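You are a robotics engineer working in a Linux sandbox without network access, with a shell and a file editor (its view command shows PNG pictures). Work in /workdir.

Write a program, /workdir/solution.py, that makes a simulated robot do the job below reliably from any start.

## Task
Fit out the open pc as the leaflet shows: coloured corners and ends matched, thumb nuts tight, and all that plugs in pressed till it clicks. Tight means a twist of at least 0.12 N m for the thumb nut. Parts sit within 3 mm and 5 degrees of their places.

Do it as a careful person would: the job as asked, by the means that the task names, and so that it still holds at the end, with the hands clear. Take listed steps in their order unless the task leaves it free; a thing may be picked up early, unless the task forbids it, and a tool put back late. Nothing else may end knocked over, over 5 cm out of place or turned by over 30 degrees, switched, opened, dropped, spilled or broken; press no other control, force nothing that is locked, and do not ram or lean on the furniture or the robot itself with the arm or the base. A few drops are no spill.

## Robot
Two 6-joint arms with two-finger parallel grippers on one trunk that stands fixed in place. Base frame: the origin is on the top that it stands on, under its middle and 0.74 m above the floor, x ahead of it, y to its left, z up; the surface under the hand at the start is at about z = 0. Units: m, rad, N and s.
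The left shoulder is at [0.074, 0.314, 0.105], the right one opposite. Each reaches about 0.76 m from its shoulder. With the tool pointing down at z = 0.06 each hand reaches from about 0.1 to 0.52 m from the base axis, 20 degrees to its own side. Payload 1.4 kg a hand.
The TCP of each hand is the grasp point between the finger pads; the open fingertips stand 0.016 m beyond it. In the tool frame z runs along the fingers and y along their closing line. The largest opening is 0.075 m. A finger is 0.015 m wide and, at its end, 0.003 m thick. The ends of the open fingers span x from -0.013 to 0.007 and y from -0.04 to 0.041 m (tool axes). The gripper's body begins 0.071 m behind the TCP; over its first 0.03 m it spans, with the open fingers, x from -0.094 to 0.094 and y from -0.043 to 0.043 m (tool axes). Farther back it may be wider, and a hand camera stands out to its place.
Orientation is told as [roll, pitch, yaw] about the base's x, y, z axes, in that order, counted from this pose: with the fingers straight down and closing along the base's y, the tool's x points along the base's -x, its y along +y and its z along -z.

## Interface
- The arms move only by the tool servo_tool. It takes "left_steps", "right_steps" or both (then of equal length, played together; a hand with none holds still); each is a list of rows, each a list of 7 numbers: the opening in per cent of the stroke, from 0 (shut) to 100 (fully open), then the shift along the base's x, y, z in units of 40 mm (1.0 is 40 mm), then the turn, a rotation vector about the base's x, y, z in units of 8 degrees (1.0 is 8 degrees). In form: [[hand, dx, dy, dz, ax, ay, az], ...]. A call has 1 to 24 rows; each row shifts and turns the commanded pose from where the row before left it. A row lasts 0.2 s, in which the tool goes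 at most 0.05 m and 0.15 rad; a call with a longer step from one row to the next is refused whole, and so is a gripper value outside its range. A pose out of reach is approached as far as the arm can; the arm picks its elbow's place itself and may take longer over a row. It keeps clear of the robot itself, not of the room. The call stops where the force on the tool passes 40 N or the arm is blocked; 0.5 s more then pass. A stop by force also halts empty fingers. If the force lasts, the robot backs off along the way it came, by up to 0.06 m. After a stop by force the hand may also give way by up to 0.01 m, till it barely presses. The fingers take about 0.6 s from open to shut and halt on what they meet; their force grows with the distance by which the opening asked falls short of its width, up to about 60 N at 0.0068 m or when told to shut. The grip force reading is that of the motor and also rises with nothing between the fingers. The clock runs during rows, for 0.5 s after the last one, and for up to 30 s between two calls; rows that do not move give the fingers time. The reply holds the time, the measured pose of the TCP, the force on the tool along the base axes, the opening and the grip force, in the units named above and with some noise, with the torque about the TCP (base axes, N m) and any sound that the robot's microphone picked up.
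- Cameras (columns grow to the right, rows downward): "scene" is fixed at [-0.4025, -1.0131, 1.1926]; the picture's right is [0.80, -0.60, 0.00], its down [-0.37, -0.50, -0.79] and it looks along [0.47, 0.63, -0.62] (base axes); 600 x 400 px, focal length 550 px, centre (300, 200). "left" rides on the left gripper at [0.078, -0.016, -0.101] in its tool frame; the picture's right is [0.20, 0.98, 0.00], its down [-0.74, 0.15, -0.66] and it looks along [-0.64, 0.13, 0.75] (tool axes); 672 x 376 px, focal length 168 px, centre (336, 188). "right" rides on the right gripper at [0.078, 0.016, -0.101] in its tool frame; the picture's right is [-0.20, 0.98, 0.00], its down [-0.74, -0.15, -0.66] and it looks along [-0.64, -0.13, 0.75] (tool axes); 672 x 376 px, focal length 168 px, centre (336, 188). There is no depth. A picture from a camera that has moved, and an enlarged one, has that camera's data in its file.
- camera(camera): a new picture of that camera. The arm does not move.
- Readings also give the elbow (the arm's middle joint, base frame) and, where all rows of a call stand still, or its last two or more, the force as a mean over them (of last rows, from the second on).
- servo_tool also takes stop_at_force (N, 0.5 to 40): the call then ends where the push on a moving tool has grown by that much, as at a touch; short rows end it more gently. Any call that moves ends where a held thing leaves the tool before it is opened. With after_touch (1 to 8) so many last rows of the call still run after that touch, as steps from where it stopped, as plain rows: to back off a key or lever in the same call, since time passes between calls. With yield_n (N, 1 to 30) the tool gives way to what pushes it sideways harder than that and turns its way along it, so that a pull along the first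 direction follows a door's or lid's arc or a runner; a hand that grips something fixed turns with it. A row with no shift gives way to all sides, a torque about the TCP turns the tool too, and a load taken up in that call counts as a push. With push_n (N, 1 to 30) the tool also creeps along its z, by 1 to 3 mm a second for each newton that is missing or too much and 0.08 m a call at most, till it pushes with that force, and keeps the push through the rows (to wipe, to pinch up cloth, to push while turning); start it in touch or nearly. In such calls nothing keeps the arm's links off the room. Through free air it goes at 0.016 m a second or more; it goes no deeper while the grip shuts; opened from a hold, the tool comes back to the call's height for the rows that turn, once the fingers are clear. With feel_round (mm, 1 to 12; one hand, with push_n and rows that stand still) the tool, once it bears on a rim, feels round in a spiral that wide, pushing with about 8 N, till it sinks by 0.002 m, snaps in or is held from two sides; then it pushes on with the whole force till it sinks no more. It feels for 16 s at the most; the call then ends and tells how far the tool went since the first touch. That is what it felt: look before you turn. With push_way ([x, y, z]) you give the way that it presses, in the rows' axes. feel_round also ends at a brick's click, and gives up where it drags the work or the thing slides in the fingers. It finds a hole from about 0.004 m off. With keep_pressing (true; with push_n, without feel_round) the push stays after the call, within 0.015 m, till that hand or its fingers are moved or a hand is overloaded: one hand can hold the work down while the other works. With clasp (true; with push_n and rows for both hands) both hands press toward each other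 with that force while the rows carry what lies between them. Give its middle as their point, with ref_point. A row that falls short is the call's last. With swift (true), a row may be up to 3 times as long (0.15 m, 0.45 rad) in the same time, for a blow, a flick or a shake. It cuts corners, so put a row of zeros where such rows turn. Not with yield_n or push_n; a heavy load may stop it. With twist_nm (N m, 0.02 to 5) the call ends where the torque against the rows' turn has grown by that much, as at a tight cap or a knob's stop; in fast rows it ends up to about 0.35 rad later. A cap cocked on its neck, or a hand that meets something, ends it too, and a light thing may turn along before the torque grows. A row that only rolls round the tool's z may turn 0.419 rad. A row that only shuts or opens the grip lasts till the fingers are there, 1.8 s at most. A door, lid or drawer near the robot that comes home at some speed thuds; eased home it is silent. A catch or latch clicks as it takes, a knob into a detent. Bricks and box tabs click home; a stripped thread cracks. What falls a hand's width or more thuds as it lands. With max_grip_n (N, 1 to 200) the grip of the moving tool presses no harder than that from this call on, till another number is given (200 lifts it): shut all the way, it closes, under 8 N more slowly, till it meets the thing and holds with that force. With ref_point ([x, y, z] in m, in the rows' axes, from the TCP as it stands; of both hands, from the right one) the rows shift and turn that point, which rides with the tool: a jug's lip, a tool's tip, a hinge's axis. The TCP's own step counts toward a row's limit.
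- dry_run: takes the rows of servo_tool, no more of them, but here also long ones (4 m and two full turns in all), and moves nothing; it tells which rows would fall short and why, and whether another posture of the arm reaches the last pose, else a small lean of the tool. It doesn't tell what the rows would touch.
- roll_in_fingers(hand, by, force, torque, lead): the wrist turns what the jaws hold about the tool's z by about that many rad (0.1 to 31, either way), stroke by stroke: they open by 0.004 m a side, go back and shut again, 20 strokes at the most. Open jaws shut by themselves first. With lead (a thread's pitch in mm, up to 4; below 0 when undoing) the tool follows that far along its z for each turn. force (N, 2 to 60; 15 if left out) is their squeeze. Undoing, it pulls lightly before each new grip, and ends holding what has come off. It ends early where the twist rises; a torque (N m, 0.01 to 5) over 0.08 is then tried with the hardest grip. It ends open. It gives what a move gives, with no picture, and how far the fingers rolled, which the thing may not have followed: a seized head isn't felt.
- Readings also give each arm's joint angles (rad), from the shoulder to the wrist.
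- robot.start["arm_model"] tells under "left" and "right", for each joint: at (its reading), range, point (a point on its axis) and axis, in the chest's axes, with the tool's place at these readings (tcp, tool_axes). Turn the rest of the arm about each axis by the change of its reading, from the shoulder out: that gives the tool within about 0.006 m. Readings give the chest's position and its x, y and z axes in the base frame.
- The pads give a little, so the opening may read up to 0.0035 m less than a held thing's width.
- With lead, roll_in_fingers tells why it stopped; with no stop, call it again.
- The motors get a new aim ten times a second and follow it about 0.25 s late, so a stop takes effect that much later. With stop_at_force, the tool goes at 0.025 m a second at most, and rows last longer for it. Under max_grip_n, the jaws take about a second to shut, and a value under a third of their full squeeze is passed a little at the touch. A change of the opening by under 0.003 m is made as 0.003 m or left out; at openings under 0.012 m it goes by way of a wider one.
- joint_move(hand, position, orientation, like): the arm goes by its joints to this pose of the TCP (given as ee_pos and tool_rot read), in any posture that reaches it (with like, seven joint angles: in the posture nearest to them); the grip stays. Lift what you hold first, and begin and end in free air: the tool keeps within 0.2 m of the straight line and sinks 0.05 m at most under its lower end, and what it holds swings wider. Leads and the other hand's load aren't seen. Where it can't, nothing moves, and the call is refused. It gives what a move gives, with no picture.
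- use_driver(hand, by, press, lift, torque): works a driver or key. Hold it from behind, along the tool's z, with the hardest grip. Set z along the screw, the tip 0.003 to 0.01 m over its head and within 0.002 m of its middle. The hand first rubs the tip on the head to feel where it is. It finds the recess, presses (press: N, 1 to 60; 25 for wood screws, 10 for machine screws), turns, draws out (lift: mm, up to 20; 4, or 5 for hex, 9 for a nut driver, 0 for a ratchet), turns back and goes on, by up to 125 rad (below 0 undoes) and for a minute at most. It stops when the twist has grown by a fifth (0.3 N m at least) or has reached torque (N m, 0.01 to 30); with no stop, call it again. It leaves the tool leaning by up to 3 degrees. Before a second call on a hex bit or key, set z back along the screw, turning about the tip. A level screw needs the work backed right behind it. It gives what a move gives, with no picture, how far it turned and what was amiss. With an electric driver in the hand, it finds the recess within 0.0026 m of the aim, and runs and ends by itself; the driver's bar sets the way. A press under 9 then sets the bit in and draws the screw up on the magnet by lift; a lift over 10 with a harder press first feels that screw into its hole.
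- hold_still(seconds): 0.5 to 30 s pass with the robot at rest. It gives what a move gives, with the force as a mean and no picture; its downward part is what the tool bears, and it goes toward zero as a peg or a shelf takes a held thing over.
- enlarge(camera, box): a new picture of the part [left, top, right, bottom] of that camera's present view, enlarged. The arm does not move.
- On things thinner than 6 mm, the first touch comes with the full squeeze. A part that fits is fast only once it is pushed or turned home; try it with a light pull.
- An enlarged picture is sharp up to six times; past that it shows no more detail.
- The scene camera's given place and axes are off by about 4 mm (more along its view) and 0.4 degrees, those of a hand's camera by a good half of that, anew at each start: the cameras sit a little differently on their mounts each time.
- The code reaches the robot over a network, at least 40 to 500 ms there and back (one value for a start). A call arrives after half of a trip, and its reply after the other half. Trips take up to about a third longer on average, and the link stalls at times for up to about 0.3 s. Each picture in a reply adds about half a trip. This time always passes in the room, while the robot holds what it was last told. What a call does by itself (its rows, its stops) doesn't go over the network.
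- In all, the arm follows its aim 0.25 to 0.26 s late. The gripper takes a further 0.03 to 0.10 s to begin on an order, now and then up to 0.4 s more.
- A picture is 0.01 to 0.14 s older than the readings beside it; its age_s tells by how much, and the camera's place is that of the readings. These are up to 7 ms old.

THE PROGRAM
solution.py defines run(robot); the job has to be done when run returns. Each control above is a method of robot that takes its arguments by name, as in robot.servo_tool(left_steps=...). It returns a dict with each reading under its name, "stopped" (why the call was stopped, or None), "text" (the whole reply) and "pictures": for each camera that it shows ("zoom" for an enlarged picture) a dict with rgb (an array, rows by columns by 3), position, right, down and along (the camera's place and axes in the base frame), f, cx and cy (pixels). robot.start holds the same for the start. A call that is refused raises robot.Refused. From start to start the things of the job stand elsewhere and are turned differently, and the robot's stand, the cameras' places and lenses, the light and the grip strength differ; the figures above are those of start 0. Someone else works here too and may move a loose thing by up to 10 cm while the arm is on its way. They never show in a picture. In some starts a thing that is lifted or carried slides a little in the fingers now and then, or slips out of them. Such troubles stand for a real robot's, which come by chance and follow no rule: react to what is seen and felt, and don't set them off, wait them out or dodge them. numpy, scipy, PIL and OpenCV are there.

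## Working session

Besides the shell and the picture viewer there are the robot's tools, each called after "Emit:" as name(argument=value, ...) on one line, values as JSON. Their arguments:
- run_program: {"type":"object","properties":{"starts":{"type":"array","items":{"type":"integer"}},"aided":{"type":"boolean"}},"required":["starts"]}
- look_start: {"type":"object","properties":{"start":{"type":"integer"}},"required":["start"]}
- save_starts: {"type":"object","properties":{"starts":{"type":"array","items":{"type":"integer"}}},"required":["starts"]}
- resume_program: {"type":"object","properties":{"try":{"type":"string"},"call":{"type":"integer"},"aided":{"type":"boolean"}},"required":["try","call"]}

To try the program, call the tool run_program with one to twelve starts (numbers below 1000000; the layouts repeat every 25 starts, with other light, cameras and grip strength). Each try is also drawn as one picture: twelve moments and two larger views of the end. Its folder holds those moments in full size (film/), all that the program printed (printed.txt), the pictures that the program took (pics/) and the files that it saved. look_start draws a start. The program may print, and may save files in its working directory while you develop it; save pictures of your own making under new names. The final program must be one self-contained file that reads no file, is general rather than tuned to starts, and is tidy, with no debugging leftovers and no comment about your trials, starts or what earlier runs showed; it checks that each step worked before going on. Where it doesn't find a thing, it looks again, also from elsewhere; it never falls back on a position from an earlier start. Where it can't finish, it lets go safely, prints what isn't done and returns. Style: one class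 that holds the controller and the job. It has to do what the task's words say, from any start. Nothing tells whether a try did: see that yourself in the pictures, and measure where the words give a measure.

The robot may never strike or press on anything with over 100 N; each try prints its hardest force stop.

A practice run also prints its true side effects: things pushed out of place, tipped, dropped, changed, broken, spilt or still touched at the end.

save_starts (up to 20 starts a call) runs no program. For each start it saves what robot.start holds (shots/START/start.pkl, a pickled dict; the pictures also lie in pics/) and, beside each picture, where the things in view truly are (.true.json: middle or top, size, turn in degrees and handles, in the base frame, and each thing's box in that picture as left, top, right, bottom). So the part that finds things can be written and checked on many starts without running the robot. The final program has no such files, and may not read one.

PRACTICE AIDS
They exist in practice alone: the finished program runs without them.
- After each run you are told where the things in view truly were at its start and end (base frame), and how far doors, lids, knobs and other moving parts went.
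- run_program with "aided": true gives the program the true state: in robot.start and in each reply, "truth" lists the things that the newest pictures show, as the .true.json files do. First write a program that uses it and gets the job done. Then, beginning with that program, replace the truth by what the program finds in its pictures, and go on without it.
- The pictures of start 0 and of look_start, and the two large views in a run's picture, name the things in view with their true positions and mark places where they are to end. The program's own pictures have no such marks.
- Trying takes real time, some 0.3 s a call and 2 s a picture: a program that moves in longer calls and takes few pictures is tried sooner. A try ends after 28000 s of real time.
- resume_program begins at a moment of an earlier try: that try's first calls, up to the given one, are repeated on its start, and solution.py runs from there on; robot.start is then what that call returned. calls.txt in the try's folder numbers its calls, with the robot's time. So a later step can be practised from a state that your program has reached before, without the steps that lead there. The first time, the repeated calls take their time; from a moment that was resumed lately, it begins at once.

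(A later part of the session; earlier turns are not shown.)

```bash
cd /workdir; cat src/f_*.py src/g_*.py
```

```text
# ---------------------------------------------------------------- room to move

CELL = 2 * MM
MAP_LOW = np.array([-0.2, -0.9])
MAP_SIZE = np.array([510, 950])
GROWTH = np.array([0, 1, 2, 3, 5, 7, 10, 14, 20, 28])
ASIDE = np.r_[0, GROWTH[1:] + GROWTH[:-1]].astype(np.float32) * np.float32(CELL / 2)


def relief(scene, ground):
    """The heights over the table of the ground and the scene, widened by each number of cells in GROWTH."""
    top = np.zeros(MAP_SIZE, np.int16)
    solids = [apply(frame, solid.points) for shape, frame in scene for solid in shape.solids]
    for points in sorted(solids, key=lambda p: p[:, Z].max()):
        cells = np.int32(((points[:, :2] - MAP_LOW) / CELL - 0.5) * 16)[:, ::-1]
        cv2.fillConvexPoly(top, cv2.convexHull(cells.copy()), int(points[:, Z].max() * 1e4), shift=4)
    levels = [np.maximum(top, np.int16(ground * 1e4))]
    for step in np.diff(GROWTH):
        levels.append(cv2.dilate(levels[-1], cv2.getStructuringElement(cv2.MORPH_ELLIPSE, (2 * step + 1,) * 2)))
    return np.stack(levels, -1)


def room_over(levels, points, steep=1.0):
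    """How far points are from the relief, with heights counted steep times; below 0 inside it."""
    cells = np.clip(((points[..., :2] - MAP_LOW) / CELL).astype(int), 0, MAP_SIZE - 1)
    above = points[..., 2:].astype(np.float32) - levels[cells[..., 0], cells[..., 1]] * np.float32(1e-4)
    rise = np.maximum(above, 0) * np.float32(steep)[..., None]
    return np.where(above[..., 0] < 0, above[..., 0], np.sqrt((rise * rise + ASIDE * ASIDE).min(-1)))


def room_beside(solids, points):
    """How far points are from the nearest of these solids, at least."""
    planes = np.concatenate([s.planes for s in solids]).astype(np.float32)
    starts = np.cumsum([0] + [len(s.planes) for s in solids[:-1]])
    heights = planes[:, :3] @ points.reshape(-1, 3).T.astype(np.float32) + planes[:, 3:]
    return np.min([block.max(0) for block in np.split(heights, starts[1:])], 0).reshape(points.shape[:-1])


def room_along(start, end, points):
    """How far points are from the line between start and end."""
    way = end - start
    share = np.clip(((points - start) * way).sum(-1) / (way * way).sum(-1), 0, 1)
    return length(points - start - share[..., None] * way)

# ---------------------------------------------------------------- planning

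HOVER = 0.04
BACK = pose(position=[0, 0, -HOVER])


def cheapest(costs):
    """The indices of the finite costs, the lowest first."""
    return np.argsort(costs)[:np.isfinite(costs).sum()]


@functools.lru_cache(2)
def meeting_poses(side):
    """Tool poses, spread at random, that an arm reaches with ease in the air between the two arms."""
    random = np.random.default_rng(1)
    tools = pose(Rotation.from_quat(random.normal(size=(40000, 4))).as_matrix(),
                 random.uniform([0.17, -0.12, 0.1], [0.42, 0.12, 0.32], (40000, 3)))
    return tools[leeway(unchain(side, tools)) > 0.15][:4000]

# ---------------------------------------------------------------- the job

class Trouble(Exception):
    """A step did not go as planned."""


class Assembler:
    """Drives both arms, keeps track of the things on the table and fits the parts into the PC."""

    def __init__(self, robot):
        self.robot = robot
        self.random = np.random.default_rng(0)
        self.arms = [Record(name=name, side=side, offsets=np.zeros(6), play=np.zeros(6), trim=np.zeros(6), load=None,
                            opening=STROKE, joints=unchain(side, read_pose(robot.start, name)), white=None)
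                     for name, side in (("left", 1), ("right", -1))]
        self.note(robot.start)
        for arm in self.arms:
            arm.aim = read_pose(robot.start, arm.name)
            whole = robot.start["pictures"][arm.name]
            arm.given_mount = arm.mount = inverse(arm.aim) @ camera_pose(whole)
            arm.lens = Record(f=whole["f"], centre=np.array([whole["cx"], whole["cy"]]),
                              size=np.array(whole["rgb"].shape[1::-1]))
        self.stand = np.eye(4)
        self.pc = Record(shape=pc_shape(), pose=None)
        self.kinds = part_kinds()
        self.things = []
        self.fixtures = relief([(fixtures_shape(), np.eye(4))], np.zeros(MAP_SIZE))[..., 0] * np.float32(1e-4)
        self.ground = self.fixtures
        self.levels = None

    # ------------------------------------------------------------ where the arms are

    def note(self, reply):
        """Takes in the readings of a reply."""
        for arm in self.arms:
            joints = read_joints(reply, arm.name, arm.side)
            arm.play = np.clip(arm.play - (joints - arm.joints), -PLAY, PLAY)
            arm.joints = joints
            arm.width = reply[arm.name + "_gripper_width"]
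            arm.force = np.array(reply[arm.name + "_wrist_force"])
            arm.torque = np.array(reply[arm.name + "_ft_torque"])
        return reply

    def other(self, arm):
        return self.arms[arm is self.arms[0]]

    def links(self, arm, joints):
        """Where the arm truly is at these readings."""
        joints = joints + arm.offsets
        links = chain(arm.side, joints + sag(arm.side, joints))
        return Record(tool=self.stand @ links.tool, points=apply(self.stand, links.points))

    def tool(self, arm):
        return self.links(arm, arm.joints + arm.play).tool

    def solve(self, arm, tool):
        """The readings at which the tool truly has this pose."""
        joints = unchain(arm.side, inverse(self.stand) @ tool)
        return joints - sag(arm.side, joints) - arm.offsets

    def reach(self, arm, joints):
        return np.minimum(leeway(joints), leeway(joints + arm.offsets))

    def scene(self, without=()):
        """The shapes and poses of all that is known to rest on the table or in the PC."""
        held = [arm.load.part for arm in self.arms if arm.load]
        return [(thing.shape, thing.pose) for thing in [self.pc] + self.things
                if thing.pose is not None and not any(thing is t for t in [*without, *held])]

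    def chart(self, *without):
        self.levels = relief(self.scene(without), self.ground)

    def room(self, arm, joints, opening, load=None, company=None):
        """The least distance of the arm and its load from the things and from company, at each row of joints."""
        links = self.links(arm, joints)
        hand = hand_skin(arm.side)
        points = hand_points(arm.side, links.tool, opening)
        room = (room_over(self.levels, points, np.where(hand.room > 0, 1, 2.5)) - hand.room).min(-1)
        _, upper, elbow, pitch, wrist, _ = np.moveaxis(links.points[..., None, :], -3, 0)
        limbs = np.concatenate([elbow + k * (pitch - elbow) for k in np.linspace(0, 1, 6)] + [wrist], -2)
        room = np.minimum(room, room_over(self.levels, limbs).min(-1) - 0.04)
        rough = points[..., hand.room > 3 * MM, :]
        if load:
            carried = apply(links.tool @ load.pose, load.part.shape.skin)
            room = np.minimum(room, room_over(self.levels, carried).min(-1))
            rough = np.concatenate([rough, carried], -2)
        room = np.minimum(room, room_along(upper, elbow, rough).min(-1) - 0.04)
        if company:
            room = np.minimum(room, self.room_from(company, np.concatenate([points, rough], -2), limbs))
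        return room

    def room_from(self, arm, points, limbs):
        """The least distance of each row of points, and of limbs around them, from this arm."""
        links = self.links(arm, arm.joints)
        joints = np.r_[links.points[1:5], [apply(links.tool, [-0.044, 0, -0.1])]]
        bones = list(zip(joints, joints[1:]))
        room = np.min([room_along(a, b, limbs).min(-1) - 0.09 for a, b in bones]
                      + [room_along(a, b, points[..., ::5, :]).min(-1) - 0.055 for a, b in bones[:3]], 0)
        near = length(points[:, 0] - links.tool[:3, 3]) < 0.35
        if near.any():
            local = apply(inverse(links.tool), points[near])
            beside = room_beside(hand_solids(arm.side, round(arm.width, 3)), local)
            if arm.load:
                beside = np.minimum(beside, room_beside(arm.load.part.shape.bulk, apply(inverse(arm.load.pose), local)))
            room[near] = np.minimum(room[near], beside.min(-1))
        return room

    # ------------------------------------------------------------ moving

    def send(self, arm, aims, rest=0, **options):
        """Commands these read poses, a row each; gives the reply of the last call."""
        aims = np.concatenate([[arm.aim], aims, np.repeat([aims[-1] if len(aims) else arm.aim], rest, 0)])
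        turns = log_rot(aims[1:, :3, :3] @ np.swapaxes(aims[:-1, :3, :3], 1, 2)) / (8 * DEG)
        shifts = np.diff(aims[:, :3, 3], axis=0) / 0.04
        rows = np.c_[np.full(len(turns), arm.opening / STROKE * 100), shifts, turns]
        for first in range(0, len(rows), 24):
            batch = aims[first:first + 25]
            reply = self.note(self.robot.servo_tool(**{arm.name + "_steps": rows[first:first + 24].tolist()}, **options))
            reply["short"] = any("out of reach" in key for key in reply)
            arm.aim = batch[-1]
            if reply["stopped"] or reply["short"]:
                arm.aim = chain(arm.side, arm.joints).tool
                break
        return reply

    def glide(self, arm, waypoints, pace=1.0, rest=0, **options):
        """Moves through these joint angles, easing in and out."""
        corners = np.r_[[unchain(arm.side, arm.aim)], waypoints]
        dense = np.concatenate([np.linspace(a, b, 20, endpoint=False) for a, b in zip(corners, corners[1:])]
                               + [corners[-1:]])
        tools = chain(arm.side, dense).tool
        steps = gap(tools[:-1], tools[1:])
        effort = np.r_[0, np.cumsum(np.maximum(length(steps[:, :3]) / 0.135, length(steps[:, 3:]) / 0.045) + 1e-9)]
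        count = max(1, math.ceil(effort[-1] / pace + min(1.5, effort[-1])))
        speeds = np.minimum(1, np.minimum(np.arange(count) + 0.8, count - np.arange(count) - 0.3) / 2)
        speeds = np.minimum(speeds * effort[-1] / speeds.sum(), 1)
        marks = np.cumsum(speeds)
        if marks[-1] < effort[-1] - 1e-6:
            marks = np.linspace(0, effort[-1], count + 1)[1:]
        joints = np.stack([np.interp(marks, effort, column) for column in dense.T], -1)
        reply = self.send(arm, chain(arm.side, joints).tool, rest, **options)
        if reply["short"] or (reply["stopped"] and not options):
            raise Trouble(f"the {arm.name} arm was held up: {reply['stopped'] or 'out of reach'}")
        return reply

    def anchor(self, arm):
        """Sets the command to where the hand is, in free air, so that it is known from here on."""
        here = chain(arm.side, arm.joints).tool
        angles = Rotation.from_matrix(here[:3, :3] @ DOWNWARD).as_euler("xyz")
        try:
            self.note(self.robot.joint_move(hand=arm.name, position=here[:3, 3].tolist(), orientation=angles.tolist(),
                                            like=np.insert(arm.joints, 2, 0).tolist()))
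            arm.aim = here
        except self.robot.Refused:
            pass

    def route(self, arm, goal):
        """Waypoints from here to these joint angles that keep the arm clear, or None."""
        start, opening = arm.joints, max(arm.opening, arm.width) if not arm.load else arm.width
        ends = self.room(arm, np.array([start, goal]), opening, arm.load, self.other(arm))
        tips = chain(arm.side, np.array([start, goal])).tool[:, :3, 3]

        def clear(a, b):
            joints = np.linspace(a, b, int(np.abs((b - a) * [2, 2, 2, 1.5, 1, 0.6]).max() / 0.07) + 3)
            away = length(chain(arm.side, joints).tool[:, None, :3, 3] - tips)
            needed = np.minimum(0.022, (ends - 2 * MM + 0.2 * away).min(1))
            return self.reach(arm, b) > min(0.01, self.reach(arm, goal) - 1e-3) and (
                self.room(arm, joints, opening, arm.load, self.other(arm)) >= needed).all()

        if clear(start, goal):
            return [goal]
        lifts = [np.array([0, -up, back, -0.3 * back, 0, 0]) for up, back in ((0.15, 0), (0.3, 0.15), (0.45, 0.4))]
        lifts += [self.random.normal([0, -0.3, 0.1, -0.2, 0, 0], [0.15, 0.2, 0.3, 0.2, 0.2, 0.1]) for _ in range(14)]
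        leaving, arriving = [start], [goal]
        for lift in lifts:
            if clear(start, start + lift):
                leaving.append(start + lift)
                for via in arriving:
                    if clear(start + lift, via):
                        return [start + lift, via, goal]
            if self.reach(arm, goal + lift) > 0.01 and clear(goal + lift, goal):
                arriving.append(goal + lift)
                for via in leaving:
                    if clear(via, goal + lift):
                        return [via, goal + lift, goal]
        return None

    def travel(self, arm, goal, rest=0):
        waypoints = self.route(arm, goal)
        if waypoints is None:
            raise Trouble(f"no clear way for the {arm.name} arm")
        self.glide(arm, waypoints, rest=rest)

    def posture(self, arm, heading, radius, height, tilt):
        """Joint angles with the hand at this radius and heading (outward is positive) from its shoulder."""
        turn = spin(Z, arm.side * heading)
        place = shoulder(arm.side) * [1, 1, 0] + turn @ [radius, 0, height]
        return unchain(arm.side, pose(turn @ spin(Y, -tilt) @ DOWNWARD, place))

    def parking(self, arm):
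        return self.posture(arm, 0.7, 0.18, 0.24, 0.45)

    def park(self, arm):
        goal = self.parking(arm)
        if np.abs(goal - arm.joints).max() > 0.1:
            self.travel(arm, goal)

    def grip(self, arm, opening, **options):
        arm.opening = float(np.clip(opening, 0, STROKE))
        return self.send(arm, np.zeros((0, 4, 4)), 1, **options)

    # ------------------------------------------------------------ looking

    def picture(self, arm, middle, zoom):
        """An enlarged picture from this hand, around a pixel of its whole view."""
        size = arm.lens.size
        half = size / 2 / np.clip(zoom, 1.01, 6)
        middle = np.clip(middle, half + 0.01, size - half - 0.01)
        shot = self.robot.enlarge(camera=arm.name, box=[*(middle - half), *(middle + half)])["pictures"]["zoom"]
        joints = unchain(arm.side, camera_pose(shot) @ inverse(arm.given_mount)) + arm.play
        tool = self.links(arm, joints).tool
        return Record(arm=arm, joints=joints, tool=tool, pose=tool @ arm.mount, own=self.robot_scene(arm, tool),
                      rgb=cv2.GaussianBlur(np.asarray(shot["rgb"], np.uint8), (0, 0), 0.7), white=arm.white,
                      f=shot["f"], centre=np.array([shot["cx"], shot["cy"]]), size=size)

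    def robot_scene(self, arm, tool):
        """What a hand's camera may see of the robot: its own fingers and upper arm, and the other arm."""
        other = self.other(arm)
        theirs = self.links(other, other.joints + other.play)
        return ([(fingers_shape(round(arm.width, 4)), tool), (hand_shape(other.side, round(other.width, 4)), theirs.tool)]
                + arm_scene(self.links(arm, arm.joints))[:1] + arm_scene(theirs))

    def look_at(self, arm, points, spare=0.0):
        """A picture from this hand that holds these points, with some m to spare around them."""
        lens = arm.lens
        local = apply(inverse(self.tool(arm) @ arm.mount), points)
        pixels = np.clip(project(lens, local), 0, lens.size)
        extent = np.ptp(pixels, axis=0) + 2 * spare * lens.f / np.median(local[:, Z])
        return self.picture(arm, (pixels.min(0) + pixels.max(0)) / 2, (lens.size / np.maximum(extent, 1)).min())

    def viewpoints(self, arm, targets, distances):
        """Joint angles, spread at random, from which the hand's camera sees a target past its fingers."""
        count = len(targets)
        draw = lambda low, high: self.random.uniform(low, high, count)
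        heading, rise = draw(-math.pi, math.pi), np.arcsin(draw(0.35, 1))
        ray = -np.stack([np.cos(rise) * np.cos(heading), np.cos(rise) * np.sin(heading), np.sin(rise)], -1)
        in_camera = axes_from([0, -0.55, 1], [0, 1, 0])
        turn = axes_from(ray, self.random.normal(size=(count, 3))) @ in_camera.T
        joints = self.solve(arm, pose(turn, targets - ray * draw(*distances)[:, None]) @ inverse(arm.mount))
        return joints[(self.reach(arm, joints) > 0.08) & (np.abs(joints[:, 4] - math.pi / 2) < 0.8)]
```

```bash
cd /workdir; cat src/h_*.py src/i_*.py src/j_*.py
```

```text
    # ------------------------------------------------------------ getting to know the robot and the room

    def wake(self):
        """Lifts both hands away from the table and learns how their cameras sit and see."""
        self.chart()
        for arm in self.arms:
            ready = self.posture(arm, 0, 0.24, 0.24, 0.45)
            self.glide(arm, [arm.joints + [0, -0.3, 0.2, 0, 0, 0], ready])
            self.anchor(arm)
            self.note(self.robot.hold_still(seconds=1.0))
            whole = self.robot.camera(camera=arm.name)["pictures"][arm.name]
            arm.given_mount = arm.mount = inverse(chain(arm.side, arm.joints).tool) @ camera_pose(whole)

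    def sweep(self, arm, headings):
        """Pictures of the table from a ring of high postures; they also tell its colour."""
        views = []
        for heading in headings:
            self.travel(arm, self.posture(arm, heading, 0.24, 0.24, 0.45), rest=1)
            views += self.panorama(arm)
        self.park(arm)
        arm.white = table_colour(views)
        return [Record(**{**vars(view), "white": arm.white}) for view in views]

    def panorama(self, arm):
        return [self.picture(arm, arm.lens.size * [column, 0.25], 2) for column in (0.28, 0.72)]

    def survey(self, places, stops):
        """Pictures that show these places on the table from several sides."""
        options = []
        for arm in self.arms:
            joints = self.viewpoints(arm, self.random.choice(places, 3000), (0.22, 0.42))[:250]
            options += [(arm, q) for q in joints[self.room(arm, joints, arm.opening, arm.load) > 0.03]]
        eyes = np.array([self.links(arm, joints).tool @ arm.mount for arm, joints in options])
        lens = self.arms[0].lens
        local = apply(inverse(eyes), places)
        pixels = project(lens, local) / lens.size
        framed = (np.abs(pixels[..., 0] - 0.5) < 0.45) & (np.abs(pixels[..., 1] - 0.22) < 0.2)
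        sight = eyes[:, None, :3, 3] - places
        worth = framed * np.minimum(1, 0.3 * unit(sight)[..., Z] / np.maximum(local[..., Z], 0.1))
        known = relief(self.scene(), 0 * self.ground)
        for share in (0.1, 0.2, 0.35, 0.5):
            worth *= room_over(known, places + share * sight) >= 0
        need, chosen = np.ones(len(places)), []
        for _ in range(stops):
            best = int(np.argmax(worth @ need))
            chosen.append(options[best])
            need *= 1 - 0.7 * worth[best]
            worth *= np.minimum(1, length(eyes[:, :3, 3] - eyes[best, :3, 3]) / 0.12)[:, None]
        views = []
        for arm in self.arms:
            goals = [joints for owner, joints in chosen if owner is arm]
            if goals:
                self.park(self.other(arm))
                views += [view for _ in self.tour(arm, goals) for view in self.panorama(arm)]
        return views

    def tour(self, arm, goals):
        """Visits these joint angles, the nearest first, and pauses at each that can be reached."""
        while goals:
            waypoints = self.route(arm, goals.pop(np.abs(np.array(goals) - arm.joints).max(1).argmin()))
            if waypoints:
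                self.glide(arm, waypoints, rest=2)
                yield

    def find_pc(self, views):
        """Finds the PC roughly, from its large green board."""
        boards = []
        for view in views:
            tone = tones(view.rgb, view.white)
            green = cv2.morphologyEx(np.uint8((tone[..., 1] < -0.25) & (tone[..., 2] < -0.12)), cv2.MORPH_CLOSE,
                                     np.ones((7, 7)))
            rows, columns = np.nonzero(green[::4, ::4])
            boards.append(on_level(view, 4.0 * np.c_[columns, rows], 0.012))
        cells = np.int32((np.concatenate(boards)[:, :2] - MAP_LOW) / 0.01)
        cells = cells[(cells >= 0).all(1) & (cells < MAP_SIZE // 5).all(1)]
        seen = np.zeros(MAP_SIZE // 5, np.float32)
        seen[cells[:, 0], cells[:, 1]] = 1
        crowd = cv2.GaussianBlur(cv2.blur(seen, (19, 19)), (0, 0), 2)
        middle = np.r_[MAP_LOW + (np.array(np.unravel_index(crowd.argmax(), crowd.shape)) + 0.5) * 0.01, 0]
        best = Record(found=0)
        for heading in (0, 0.2, -0.2, 0.4, -0.4, 0.6, -0.6):
            guess = pose(spin(Z, heading), middle - spin(Z, heading) @ [0, 0.04, 0])
            for view in sorted(views, key=lambda v: -shown(v, apply(guess, self.pc.shape.skin)))[:3]:
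                result = fit([view], self.pc.shape, guess, doubt(3, 14), view.own[:1], rounds=5)
                best = max(best, result, key=lambda r: r.found)
            if best.found > 0.3:
                self.pc.pose = pose(spin(Z, math.atan2(best.pose[1, 0], best.pose[0, 0])), best.pose[:3, 3] * [1, 1, 0])
                return
        raise Trouble("the PC was not found")

    def calibrate(self):
        """Looks at the PC from all round to learn how far the readings are off."""
        unknown = box("any", (-400, 500), (-1500, 1500), (0, 90)) + box("any", (125, 500), (-1500, 1500), (0, 300))
        self.levels = relief([(body(unknown), self.pc.pose)], self.ground)
        sightings, tips = [], []
        for arm in self.arms:
            distance = length(self.pc.pose[:3, 3] - shoulder(arm.side))
            options = self.viewpoints(arm, np.tile(self.pc.pose[:3, 3], (4000, 1)), (0.18, max(0.3, distance - 0.1)))[:200]
            options = options[self.room(arm, options, arm.opening, None, self.other(arm)) > 0.03]
            chosen = [options[0]]
            while len(chosen) < 10:
                spread = length((options[:, None] - np.array(chosen)) * [2.5, 2, 1.5, 1.5, 1.5, 0.6]).min(1)
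                chosen.append(options[spread.argmax()])
            for _ in self.tour(arm, chosen):
                view = self.look_at(arm, apply(self.pc.pose, 0.8 * self.pc.shape.skin))
                unsure = 1 if sum(seen.arm is arm for seen, *_ in sightings) < 3 else 0.15
                spread = about(inverse(view.pose) @ self.pc.pose, doubt(3, 14)) + doubt(1, 10)
                result = home_in(view, self.pc.shape, self.pc.pose, unsure * spread, view.own, self.random)
                if result.found > 0.32:
                    sightings.append((view, inverse(view.pose) @ result.pose, result.information))
                if len(chosen) % 3 == 0:
                    tips.append(self.look_at(arm, apply(self.tool(arm), [[0, y, 0] for y in (-0.045, 0.045)]), 0.012))
                if len(sightings) > 1:
                    self.adjust(sightings, tips if not chosen else [])
            self.park(arm)
        self.adjust(sightings, tips)
        if min(sum(view.arm is arm for view, *_ in sightings) for arm in self.arms) < 5:
            raise Trouble("the PC could not be seen well enough")

    def adjust(self, sightings, tips):
        """Fits the stand's lean, the PC's place, the joints' offsets and the cameras' mounts to what was seen."""
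        mounts = []
        for arm in self.arms:
            own = [Record(**{**vars(view), "pose": arm.given_mount}) for view in tips if view.arm is arm]
            result = fit(own, fingers_shape(round(arm.width, 4)), np.eye(4), doubt(0.3, 2.5), rounds=5)
            if result.found > 0.2:
                mounts.append((arm, inverse(arm.given_mount) @ result.pose, root(result.information, doubt(0.3, 0.3))))
        weights = [root(information, doubt(0.05, 0.25)) for *_, information in sightings]
        start = self.pc.pose
        spreads = np.r_[0.015, 0.015, 0.004, 0.1, 0.05, 0.05, np.tile([0.04] * 6 + [0.004] * 3 + [0.0025] * 3, 2)]

        def misfit(values):
            self.stand = pose(exp_rot([*values[:2], 0]), [0, 0, values[2]])
            self.pc.pose = start @ pose(spin(Z, values[3]), [*values[4:6], 0])
            out = [values / spreads]
            for arm, own in zip(self.arms, values[6:].reshape(2, 12)):
                arm.offsets, arm.mount = own[:6], nudged(arm.given_mount, own[6:])
                mine = [k for k, (view, *_) in enumerate(sightings) if view.arm is arm]
                if mine:
                    tools = self.links(arm, np.array([sightings[k][0].joints for k in mine])).tool
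                    steps = gap(tools @ arm.mount @ np.array([sightings[k][1] for k in mine]), self.pc.pose)
                    out += [weights[k] @ step for k, step in zip(mine, steps)]
            return np.concatenate(out + [weight @ gap(arm.mount @ seen, np.eye(4)) for arm, seen, weight in mounts])

        misfit(least_squares(misfit, 0 * spreads, x_scale=spreads, loss="soft_l1", f_scale=3, max_nfev=30).x)

    # ------------------------------------------------------------ finding the things

    def workable(self, points):
        """Which of these points lie on the work area around the PC and within an arm's reach."""
        x, y, _ = np.moveaxis(apply(inverse(self.pc.pose), points), -1, 0)
        return ((points[..., X] > 0) & (points[..., X] < 0.69) & (np.abs(y) < 0.52)
                & (np.hypot(points[..., X] - 0.06, np.abs(points[..., Y]) - 0.3) < 0.66))

    def work_area(self, spacing):
        """Places on the table of the work area that nothing known covers."""
        places = np.array([(x, y, 0) for x in np.arange(0.01, 0.7, spacing) for y in np.arange(-0.9, 0.95, spacing)])
        places = places[self.workable(places)]
        return places[room_over(relief(self.scene(), self.fixtures), places + 3 * MM * UP) > 0]

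    def prepare(self, views, without=()):
        """Gives each view a sketch in which the known things are entered."""
        for view in views:
            view.sketch = sketch(view)
            cover(view.sketch, view.own + self.scene(without) + [(fixtures_shape(), np.eye(4))])
        return views

    def find_leaflets(self, views):
        """Finds the leaflet behind the PC and its neighbour."""
        shape = leaflet_shape()
        for beside in (0, -0.665):
            guess = self.pc.pose @ pose(position=[0.17, beside, 0])
            foot = apply(guess, [[x, y, 1.7 * x] for x in (0, 0.04) for y in np.linspace(-0.25 - beside / 2, 0.25, 5)])
            best = sorted(views, key=lambda view: -shown(view, foot))[:8]
            seen = max((fit(best, shape, guess @ pose(position=[x, y, 0]), doubt([0.2, 0.5, 1.2], [7, 9, 0.3]),
                            self.scene(), 3, 60) for x in np.linspace(-0.03, 0.03, 4) for y in np.linspace(-0.04, 0.04, 5)),
                       key=lambda result: result.found)
            self.things.append(Record(kind=None, shape=shape,
                                      pose=seen.pose if seen.found > 0.25 else guess @ pose(position=[-0.035, 0, 0])))

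    def take_stock(self, first_views):
        """Looks over the work area and enters the parts, their holders and whatever else stands there."""
        for view in first_views:
            view.tool = self.links(view.arm, view.joints).tool
            view.pose, view.own[0] = view.tool @ view.arm.mount, (view.own[0][0], view.tool)
        views = self.survey(self.work_area(0.03), 12) + first_views
        return self.read_stock(views)

    def read_stock(self, views):
        self.find_leaflets(views)
        self.prepare(views)
        outside = lambda points: self.workable(points) & (
            np.abs(apply(inverse(self.pc.pose), points)[:, :2]) > self.pc.shape.high[:2]).any(1)
        wanted = [kind for kind in self.kinds for _ in kind.seats]
        for kind in sorted(wanted, key=lambda k: SEARCH_ORDER.index(k.marks[0])) + holder_kinds():
            seen = detect(views, kind, outside, self.scene(), self.random)
            self.things.append(Record(kind=kind, shape=kind.shape, pose=seen and seen.pose, seat=None, seen=seen))
            for view in views if seen else []:
                cover(view.sketch, [(kind.shape, seen.pose)])
        self.map_clutter(views)
        return views

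    def map_clutter(self, views):
        """Raises the ground outside the work area, and inside it where unknown things stand."""
        cells = np.stack(np.meshgrid(*[np.arange(0, n, 2) for n in MAP_SIZE], indexing="ij"), -1)
        places = np.dstack([MAP_LOW + (cells + 1) * CELL, 0 * cells[..., 0]])
        heights = np.where(self.workable(places) | (np.abs(places[..., Y]) < 0.25), 0, 0.09)
        free = self.workable(places) & (room_over(relief(self.scene(), self.fixtures), places + 6 * MM * UP, 9) > 8 * MM)
        heights[free] = clutter([view.sketch for view in views], places[free])
        heights = cv2.morphologyEx(np.float32(heights), cv2.MORPH_OPEN, np.ones((2, 2)))
        heights = cv2.morphologyEx(heights, cv2.MORPH_CLOSE, np.ones((3, 3)))
        self.ground = np.maximum(self.fixtures, np.kron(heights, np.ones((2, 2), np.float32)))
        self.chart()

    # ------------------------------------------------------------ choosing grips

    def rate(self, arm, tools, widths, rise):
        """What it costs to have the open hand at each of these poses and to lift it from there."""
        joints = self.solve(arm, tools)
        ease = np.minimum(self.reach(arm, joints), self.reach(arm, self.solve(arm, shifted(tools, rise * UP))))
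        chosen = np.nonzero((ease > 0.03) & (tools[:, Z, Z] < -0.5) & (np.abs(tools[:, Z, Y]) < 0.75))[0]
        other = self.other(arm)
        parked = Record(**{**vars(other), "joints": self.parking(other), "load": None})
        costs = np.full(len(tools), np.inf)
        for batch in np.array_split(chosen, len(chosen) // 100 + 1) if len(chosen) else []:
            room = self.room(arm, joints[batch], widths[batch] + 2 * SLACK, None, parked)
            costs[batch] = np.where(room > 0.5 * MM, 4 * MM / (np.abs(room) + MM) + 0.04 / ease[batch], np.inf)
        return costs

    def rate_picks(self, arm, kind, frames, grips):
        """What it costs to pick a part up or set it down, for each of its poses and each grip."""
        tools = frames[:, None] @ grips.pose
        lever = length((apply(tools, PAD) - apply(frames, kind.shape.middle)[:, None])[..., :2])
        costs = self.rate(arm, tools.reshape(-1, 4, 4), np.tile(grips.width, len(frames)), HOVER)
        return costs.reshape(lever.shape) + (lever / 0.06) ** 2 + 2 * (1 + tools[..., Z, Z])

    def rate_seats(self, arm, kind, frames, grips):
        """What it costs to press a part home, for each of its poses there and each grip."""
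        tools = frames[:, None] @ grips.pose
        lever = length(apply(grips.pose, PAD)[:, :2]) / (0.012 + 0.25 * kind.shape.high[:2].max())
        costs = self.rate(arm, tools.reshape(-1, 4, 4), np.tile(grips.width, len(frames)), kind.entry + 0.012)
        return costs.reshape(len(frames), -1) + lever ** 2 + 8 * (1 + tools[..., Z, Z])

    def seat_poses(self, kind, seat):
        return self.pc.pose @ pose(position=seat) @ kind.turns

    def plan(self, part, seat):
        """The cheapest way to bring a part to its seat: a record of its cost, the first hold and what follows."""
        kind, count = part.kind, len(part.kind.turns)
        self.chart(part)
        seats = self.seat_poses(kind, seat)
        ends = {arm.name: np.tile(self.rate_seats(arm, kind, seats, kind.grips[:len(kind.grips) // count]).min(0), count)
                for arm in self.arms}
        holds = []
        for arm in self.arms:
            if arm.load:
                grips = as_grips([(inverse(arm.load.pose), arm.load.width)])
                holds = [Record(arm=arm, grip=grips[0], cost=0, end=self.rate_seats(arm, kind, seats, grips).min())]
                break
            costs = self.rate_picks(arm, kind, part.pose[None], kind.grips)[0]
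            holds += [Record(arm=arm, grip=kind.grips[k], cost=costs[k], end=ends[arm.name][k]) for k in cheapest(costs)]
        plans = [Record(cost=hold.cost + hold.end, hold=hold, then=functools.partial(self.insert, hold.arm, seat))
                 for hold in holds]
        best = min(plans + [Record(cost=np.inf)], key=lambda plan: plan.cost)
        holds.sort(key=lambda hold: hold.cost)
        holds = [hold for arm in self.arms for hold in [h for h in holds if h.arm is arm][:12]]
        floor = min([hold.cost for hold in holds] + [np.inf]) + min(costs.min() for costs in ends.values())
        for extra, planner in ((3, self.plan_relay), (4, self.plan_handover), (8, self.plan_return)):
            if floor + extra < best.cost:
                for plan in planner(kind, holds, ends):
                    plan.cost += extra
                    best = min(best, plan, key=lambda p: p.cost)
        trace('plan', kind.name, 'holds', [sum(h.arm is a for h in holds) for a in self.arms], 'ends', np.array([e.min() for e in ends.values()]), 'cost %.1f' % best.cost, *([best.hold.arm.name, best.then.func.__name__] if best.cost < 99 else []))  #dbg
        return best

    def free_spots(self, kind, count):
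        """Poses in which a part can stand on the bare table, the handiest for both arms first."""
        places = np.array([(x, y, 0) for x in np.arange(0.1, 0.5, 0.015) for y in np.arange(-0.5, 0.5, 0.015)])
        radius = length(kind.shape.high[:2]) + 0.006
        disc = np.array([spin(Z, angle)[:, X] * r for angle in np.arange(0, 6.28, 0.3) for r in np.arange(0, radius, 0.006)])
        room = room_over(self.levels, places[:, None] + disc + 2 * MM * UP, 20).min(1)
        awkward = np.max([length(places - shoulder(side)) for side in (1, -1)], 0) - 4 * room
        spots = []
        for place in places[np.argsort(awkward)][room[np.argsort(awkward)] > 5 * MM]:
            if len(spots) < count and all(length(place - spot) > 0.04 for spot in spots):
                spots.append(place)
        return pose(spin(Z, np.arange(12) * 30 * DEG), np.reshape(spots, (-1, 1, 3))).reshape(-1, 4, 4)

    def plan_relay(self, kind, holds, ends):
        """Plans in which the part is set down on the table and taken up anew."""
        spots = self.free_spots(kind, 6) if kind.stands else []
        if len(spots):
            onward = np.full(len(spots), np.inf)
            for arm in self.arms:
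                chosen = cheapest(ends[arm.name][:len(kind.grips) // len(kind.turns)])[:8]
                if len(chosen):
                    costs = self.rate_picks(arm, kind, spots, kind.grips[chosen]) + ends[arm.name][chosen]
                    onward = np.minimum(onward, costs.min(1))
            for hold in holds:
                costs = self.rate_picks(hold.arm, kind, spots, as_grips([hold.grip]))[:, 0] + onward
                yield Record(cost=hold.cost + costs.min(), hold=hold,
                             then=functools.partial(self.set_down, hold.arm, spots[costs.argmin()]))

    def handovers(self, giver, held, grips, costs, tries=8):
        """The cheapest of these grips in which the other hand can take a part over, each with its meeting."""
        chosen = cheapest(costs)[:400]
        room = room_between(giver.side, held, grips[chosen])
        costs = np.where(room > 2 * MM, costs[chosen] + 6 * MM / np.maximum(room, MM), np.inf)
        for k in cheapest(costs)[:tries]:
            joints = self.meeting(giver, held, grips[chosen[k]])
            if joints is not None:
                yield Record(cost=costs[k], grip=grips[chosen[k]], joints=joints)

    def plan_handover(self, kind, holds, ends):
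        """Plans in which the other hand takes the part over and fits it."""
        for hold in holds:
            for way in itertools.islice(self.handovers(hold.arm, hold.grip, kind.grips, ends[self.other(hold.arm).name]), 1):
                yield Record(cost=hold.cost + way.cost, hold=hold,
                             then=functools.partial(self.hand_over, hold.arm, way.joints, way.grip))

    def plan_return(self, kind, holds, ends):
        """Plans in which the other hand holds the part while the first takes a new grip."""
        between = kind.grips[self.random.permutation(len(kind.grips))[:400]]
        lever = length(apply(between.pose, PAD) - kind.shape.middle) / 0.06
        for arm in self.arms:
            own, other = [hold for hold in holds if hold.arm is arm][:4], self.other(arm)
            for last in cheapest(ends[arm.name][:len(kind.grips) // len(kind.turns)])[:4] if own else []:
                room = room_between(arm.side, kind.grips[last], between)
                costs = np.where(room > 3 * MM, ends[arm.name][last] + lever ** 2 + 6 * MM / np.maximum(room, MM), np.inf)
                for hold in own:
                    for way in self.handovers(arm, hold.grip, between, costs):
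                        if self.meeting(other, way.grip, kind.grips[last]) is not None:
                            yield Record(cost=hold.cost + way.cost, hold=hold,
                                         then=functools.partial(self.hand_over, arm, way.joints, way.grip))
                            break

    def meeting(self, giver, held, grip):
        """The giver's joint angles at which the other hand can come to this grip, or None."""
        taker = self.other(giver)
        tools = meeting_poses(giver.side)
        theirs = tools @ inverse(held.pose) @ grip.pose
        joints = [self.solve(arm, np.stack([own, own @ BACK], 1)) for arm, own in ((giver, tools), (taker, theirs))]
        ease = np.minimum(self.reach(giver, joints[0]), self.reach(taker, joints[1])).min(1)
        for k in np.argsort(0.6 * tools[:, Z, 3] - np.minimum(ease, 0.3))[:10]:
            if ease[k] > 0.08 and all(
                    self.room(arm, own[k], width).min() > 0.025 and self.room(arm, own[k], width, None, Record(
                        **{**vars(self.other(arm)), "joints": others[k, 0], "load": None, "width": across})).min() > 2 * MM
                    for arm, own, others, width, across in ((giver, *joints, held.width, grip.width),
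                                                            (taker, *joints[::-1], grip.width, held.width))):
                return joints[0][k, 0]
        return None
```

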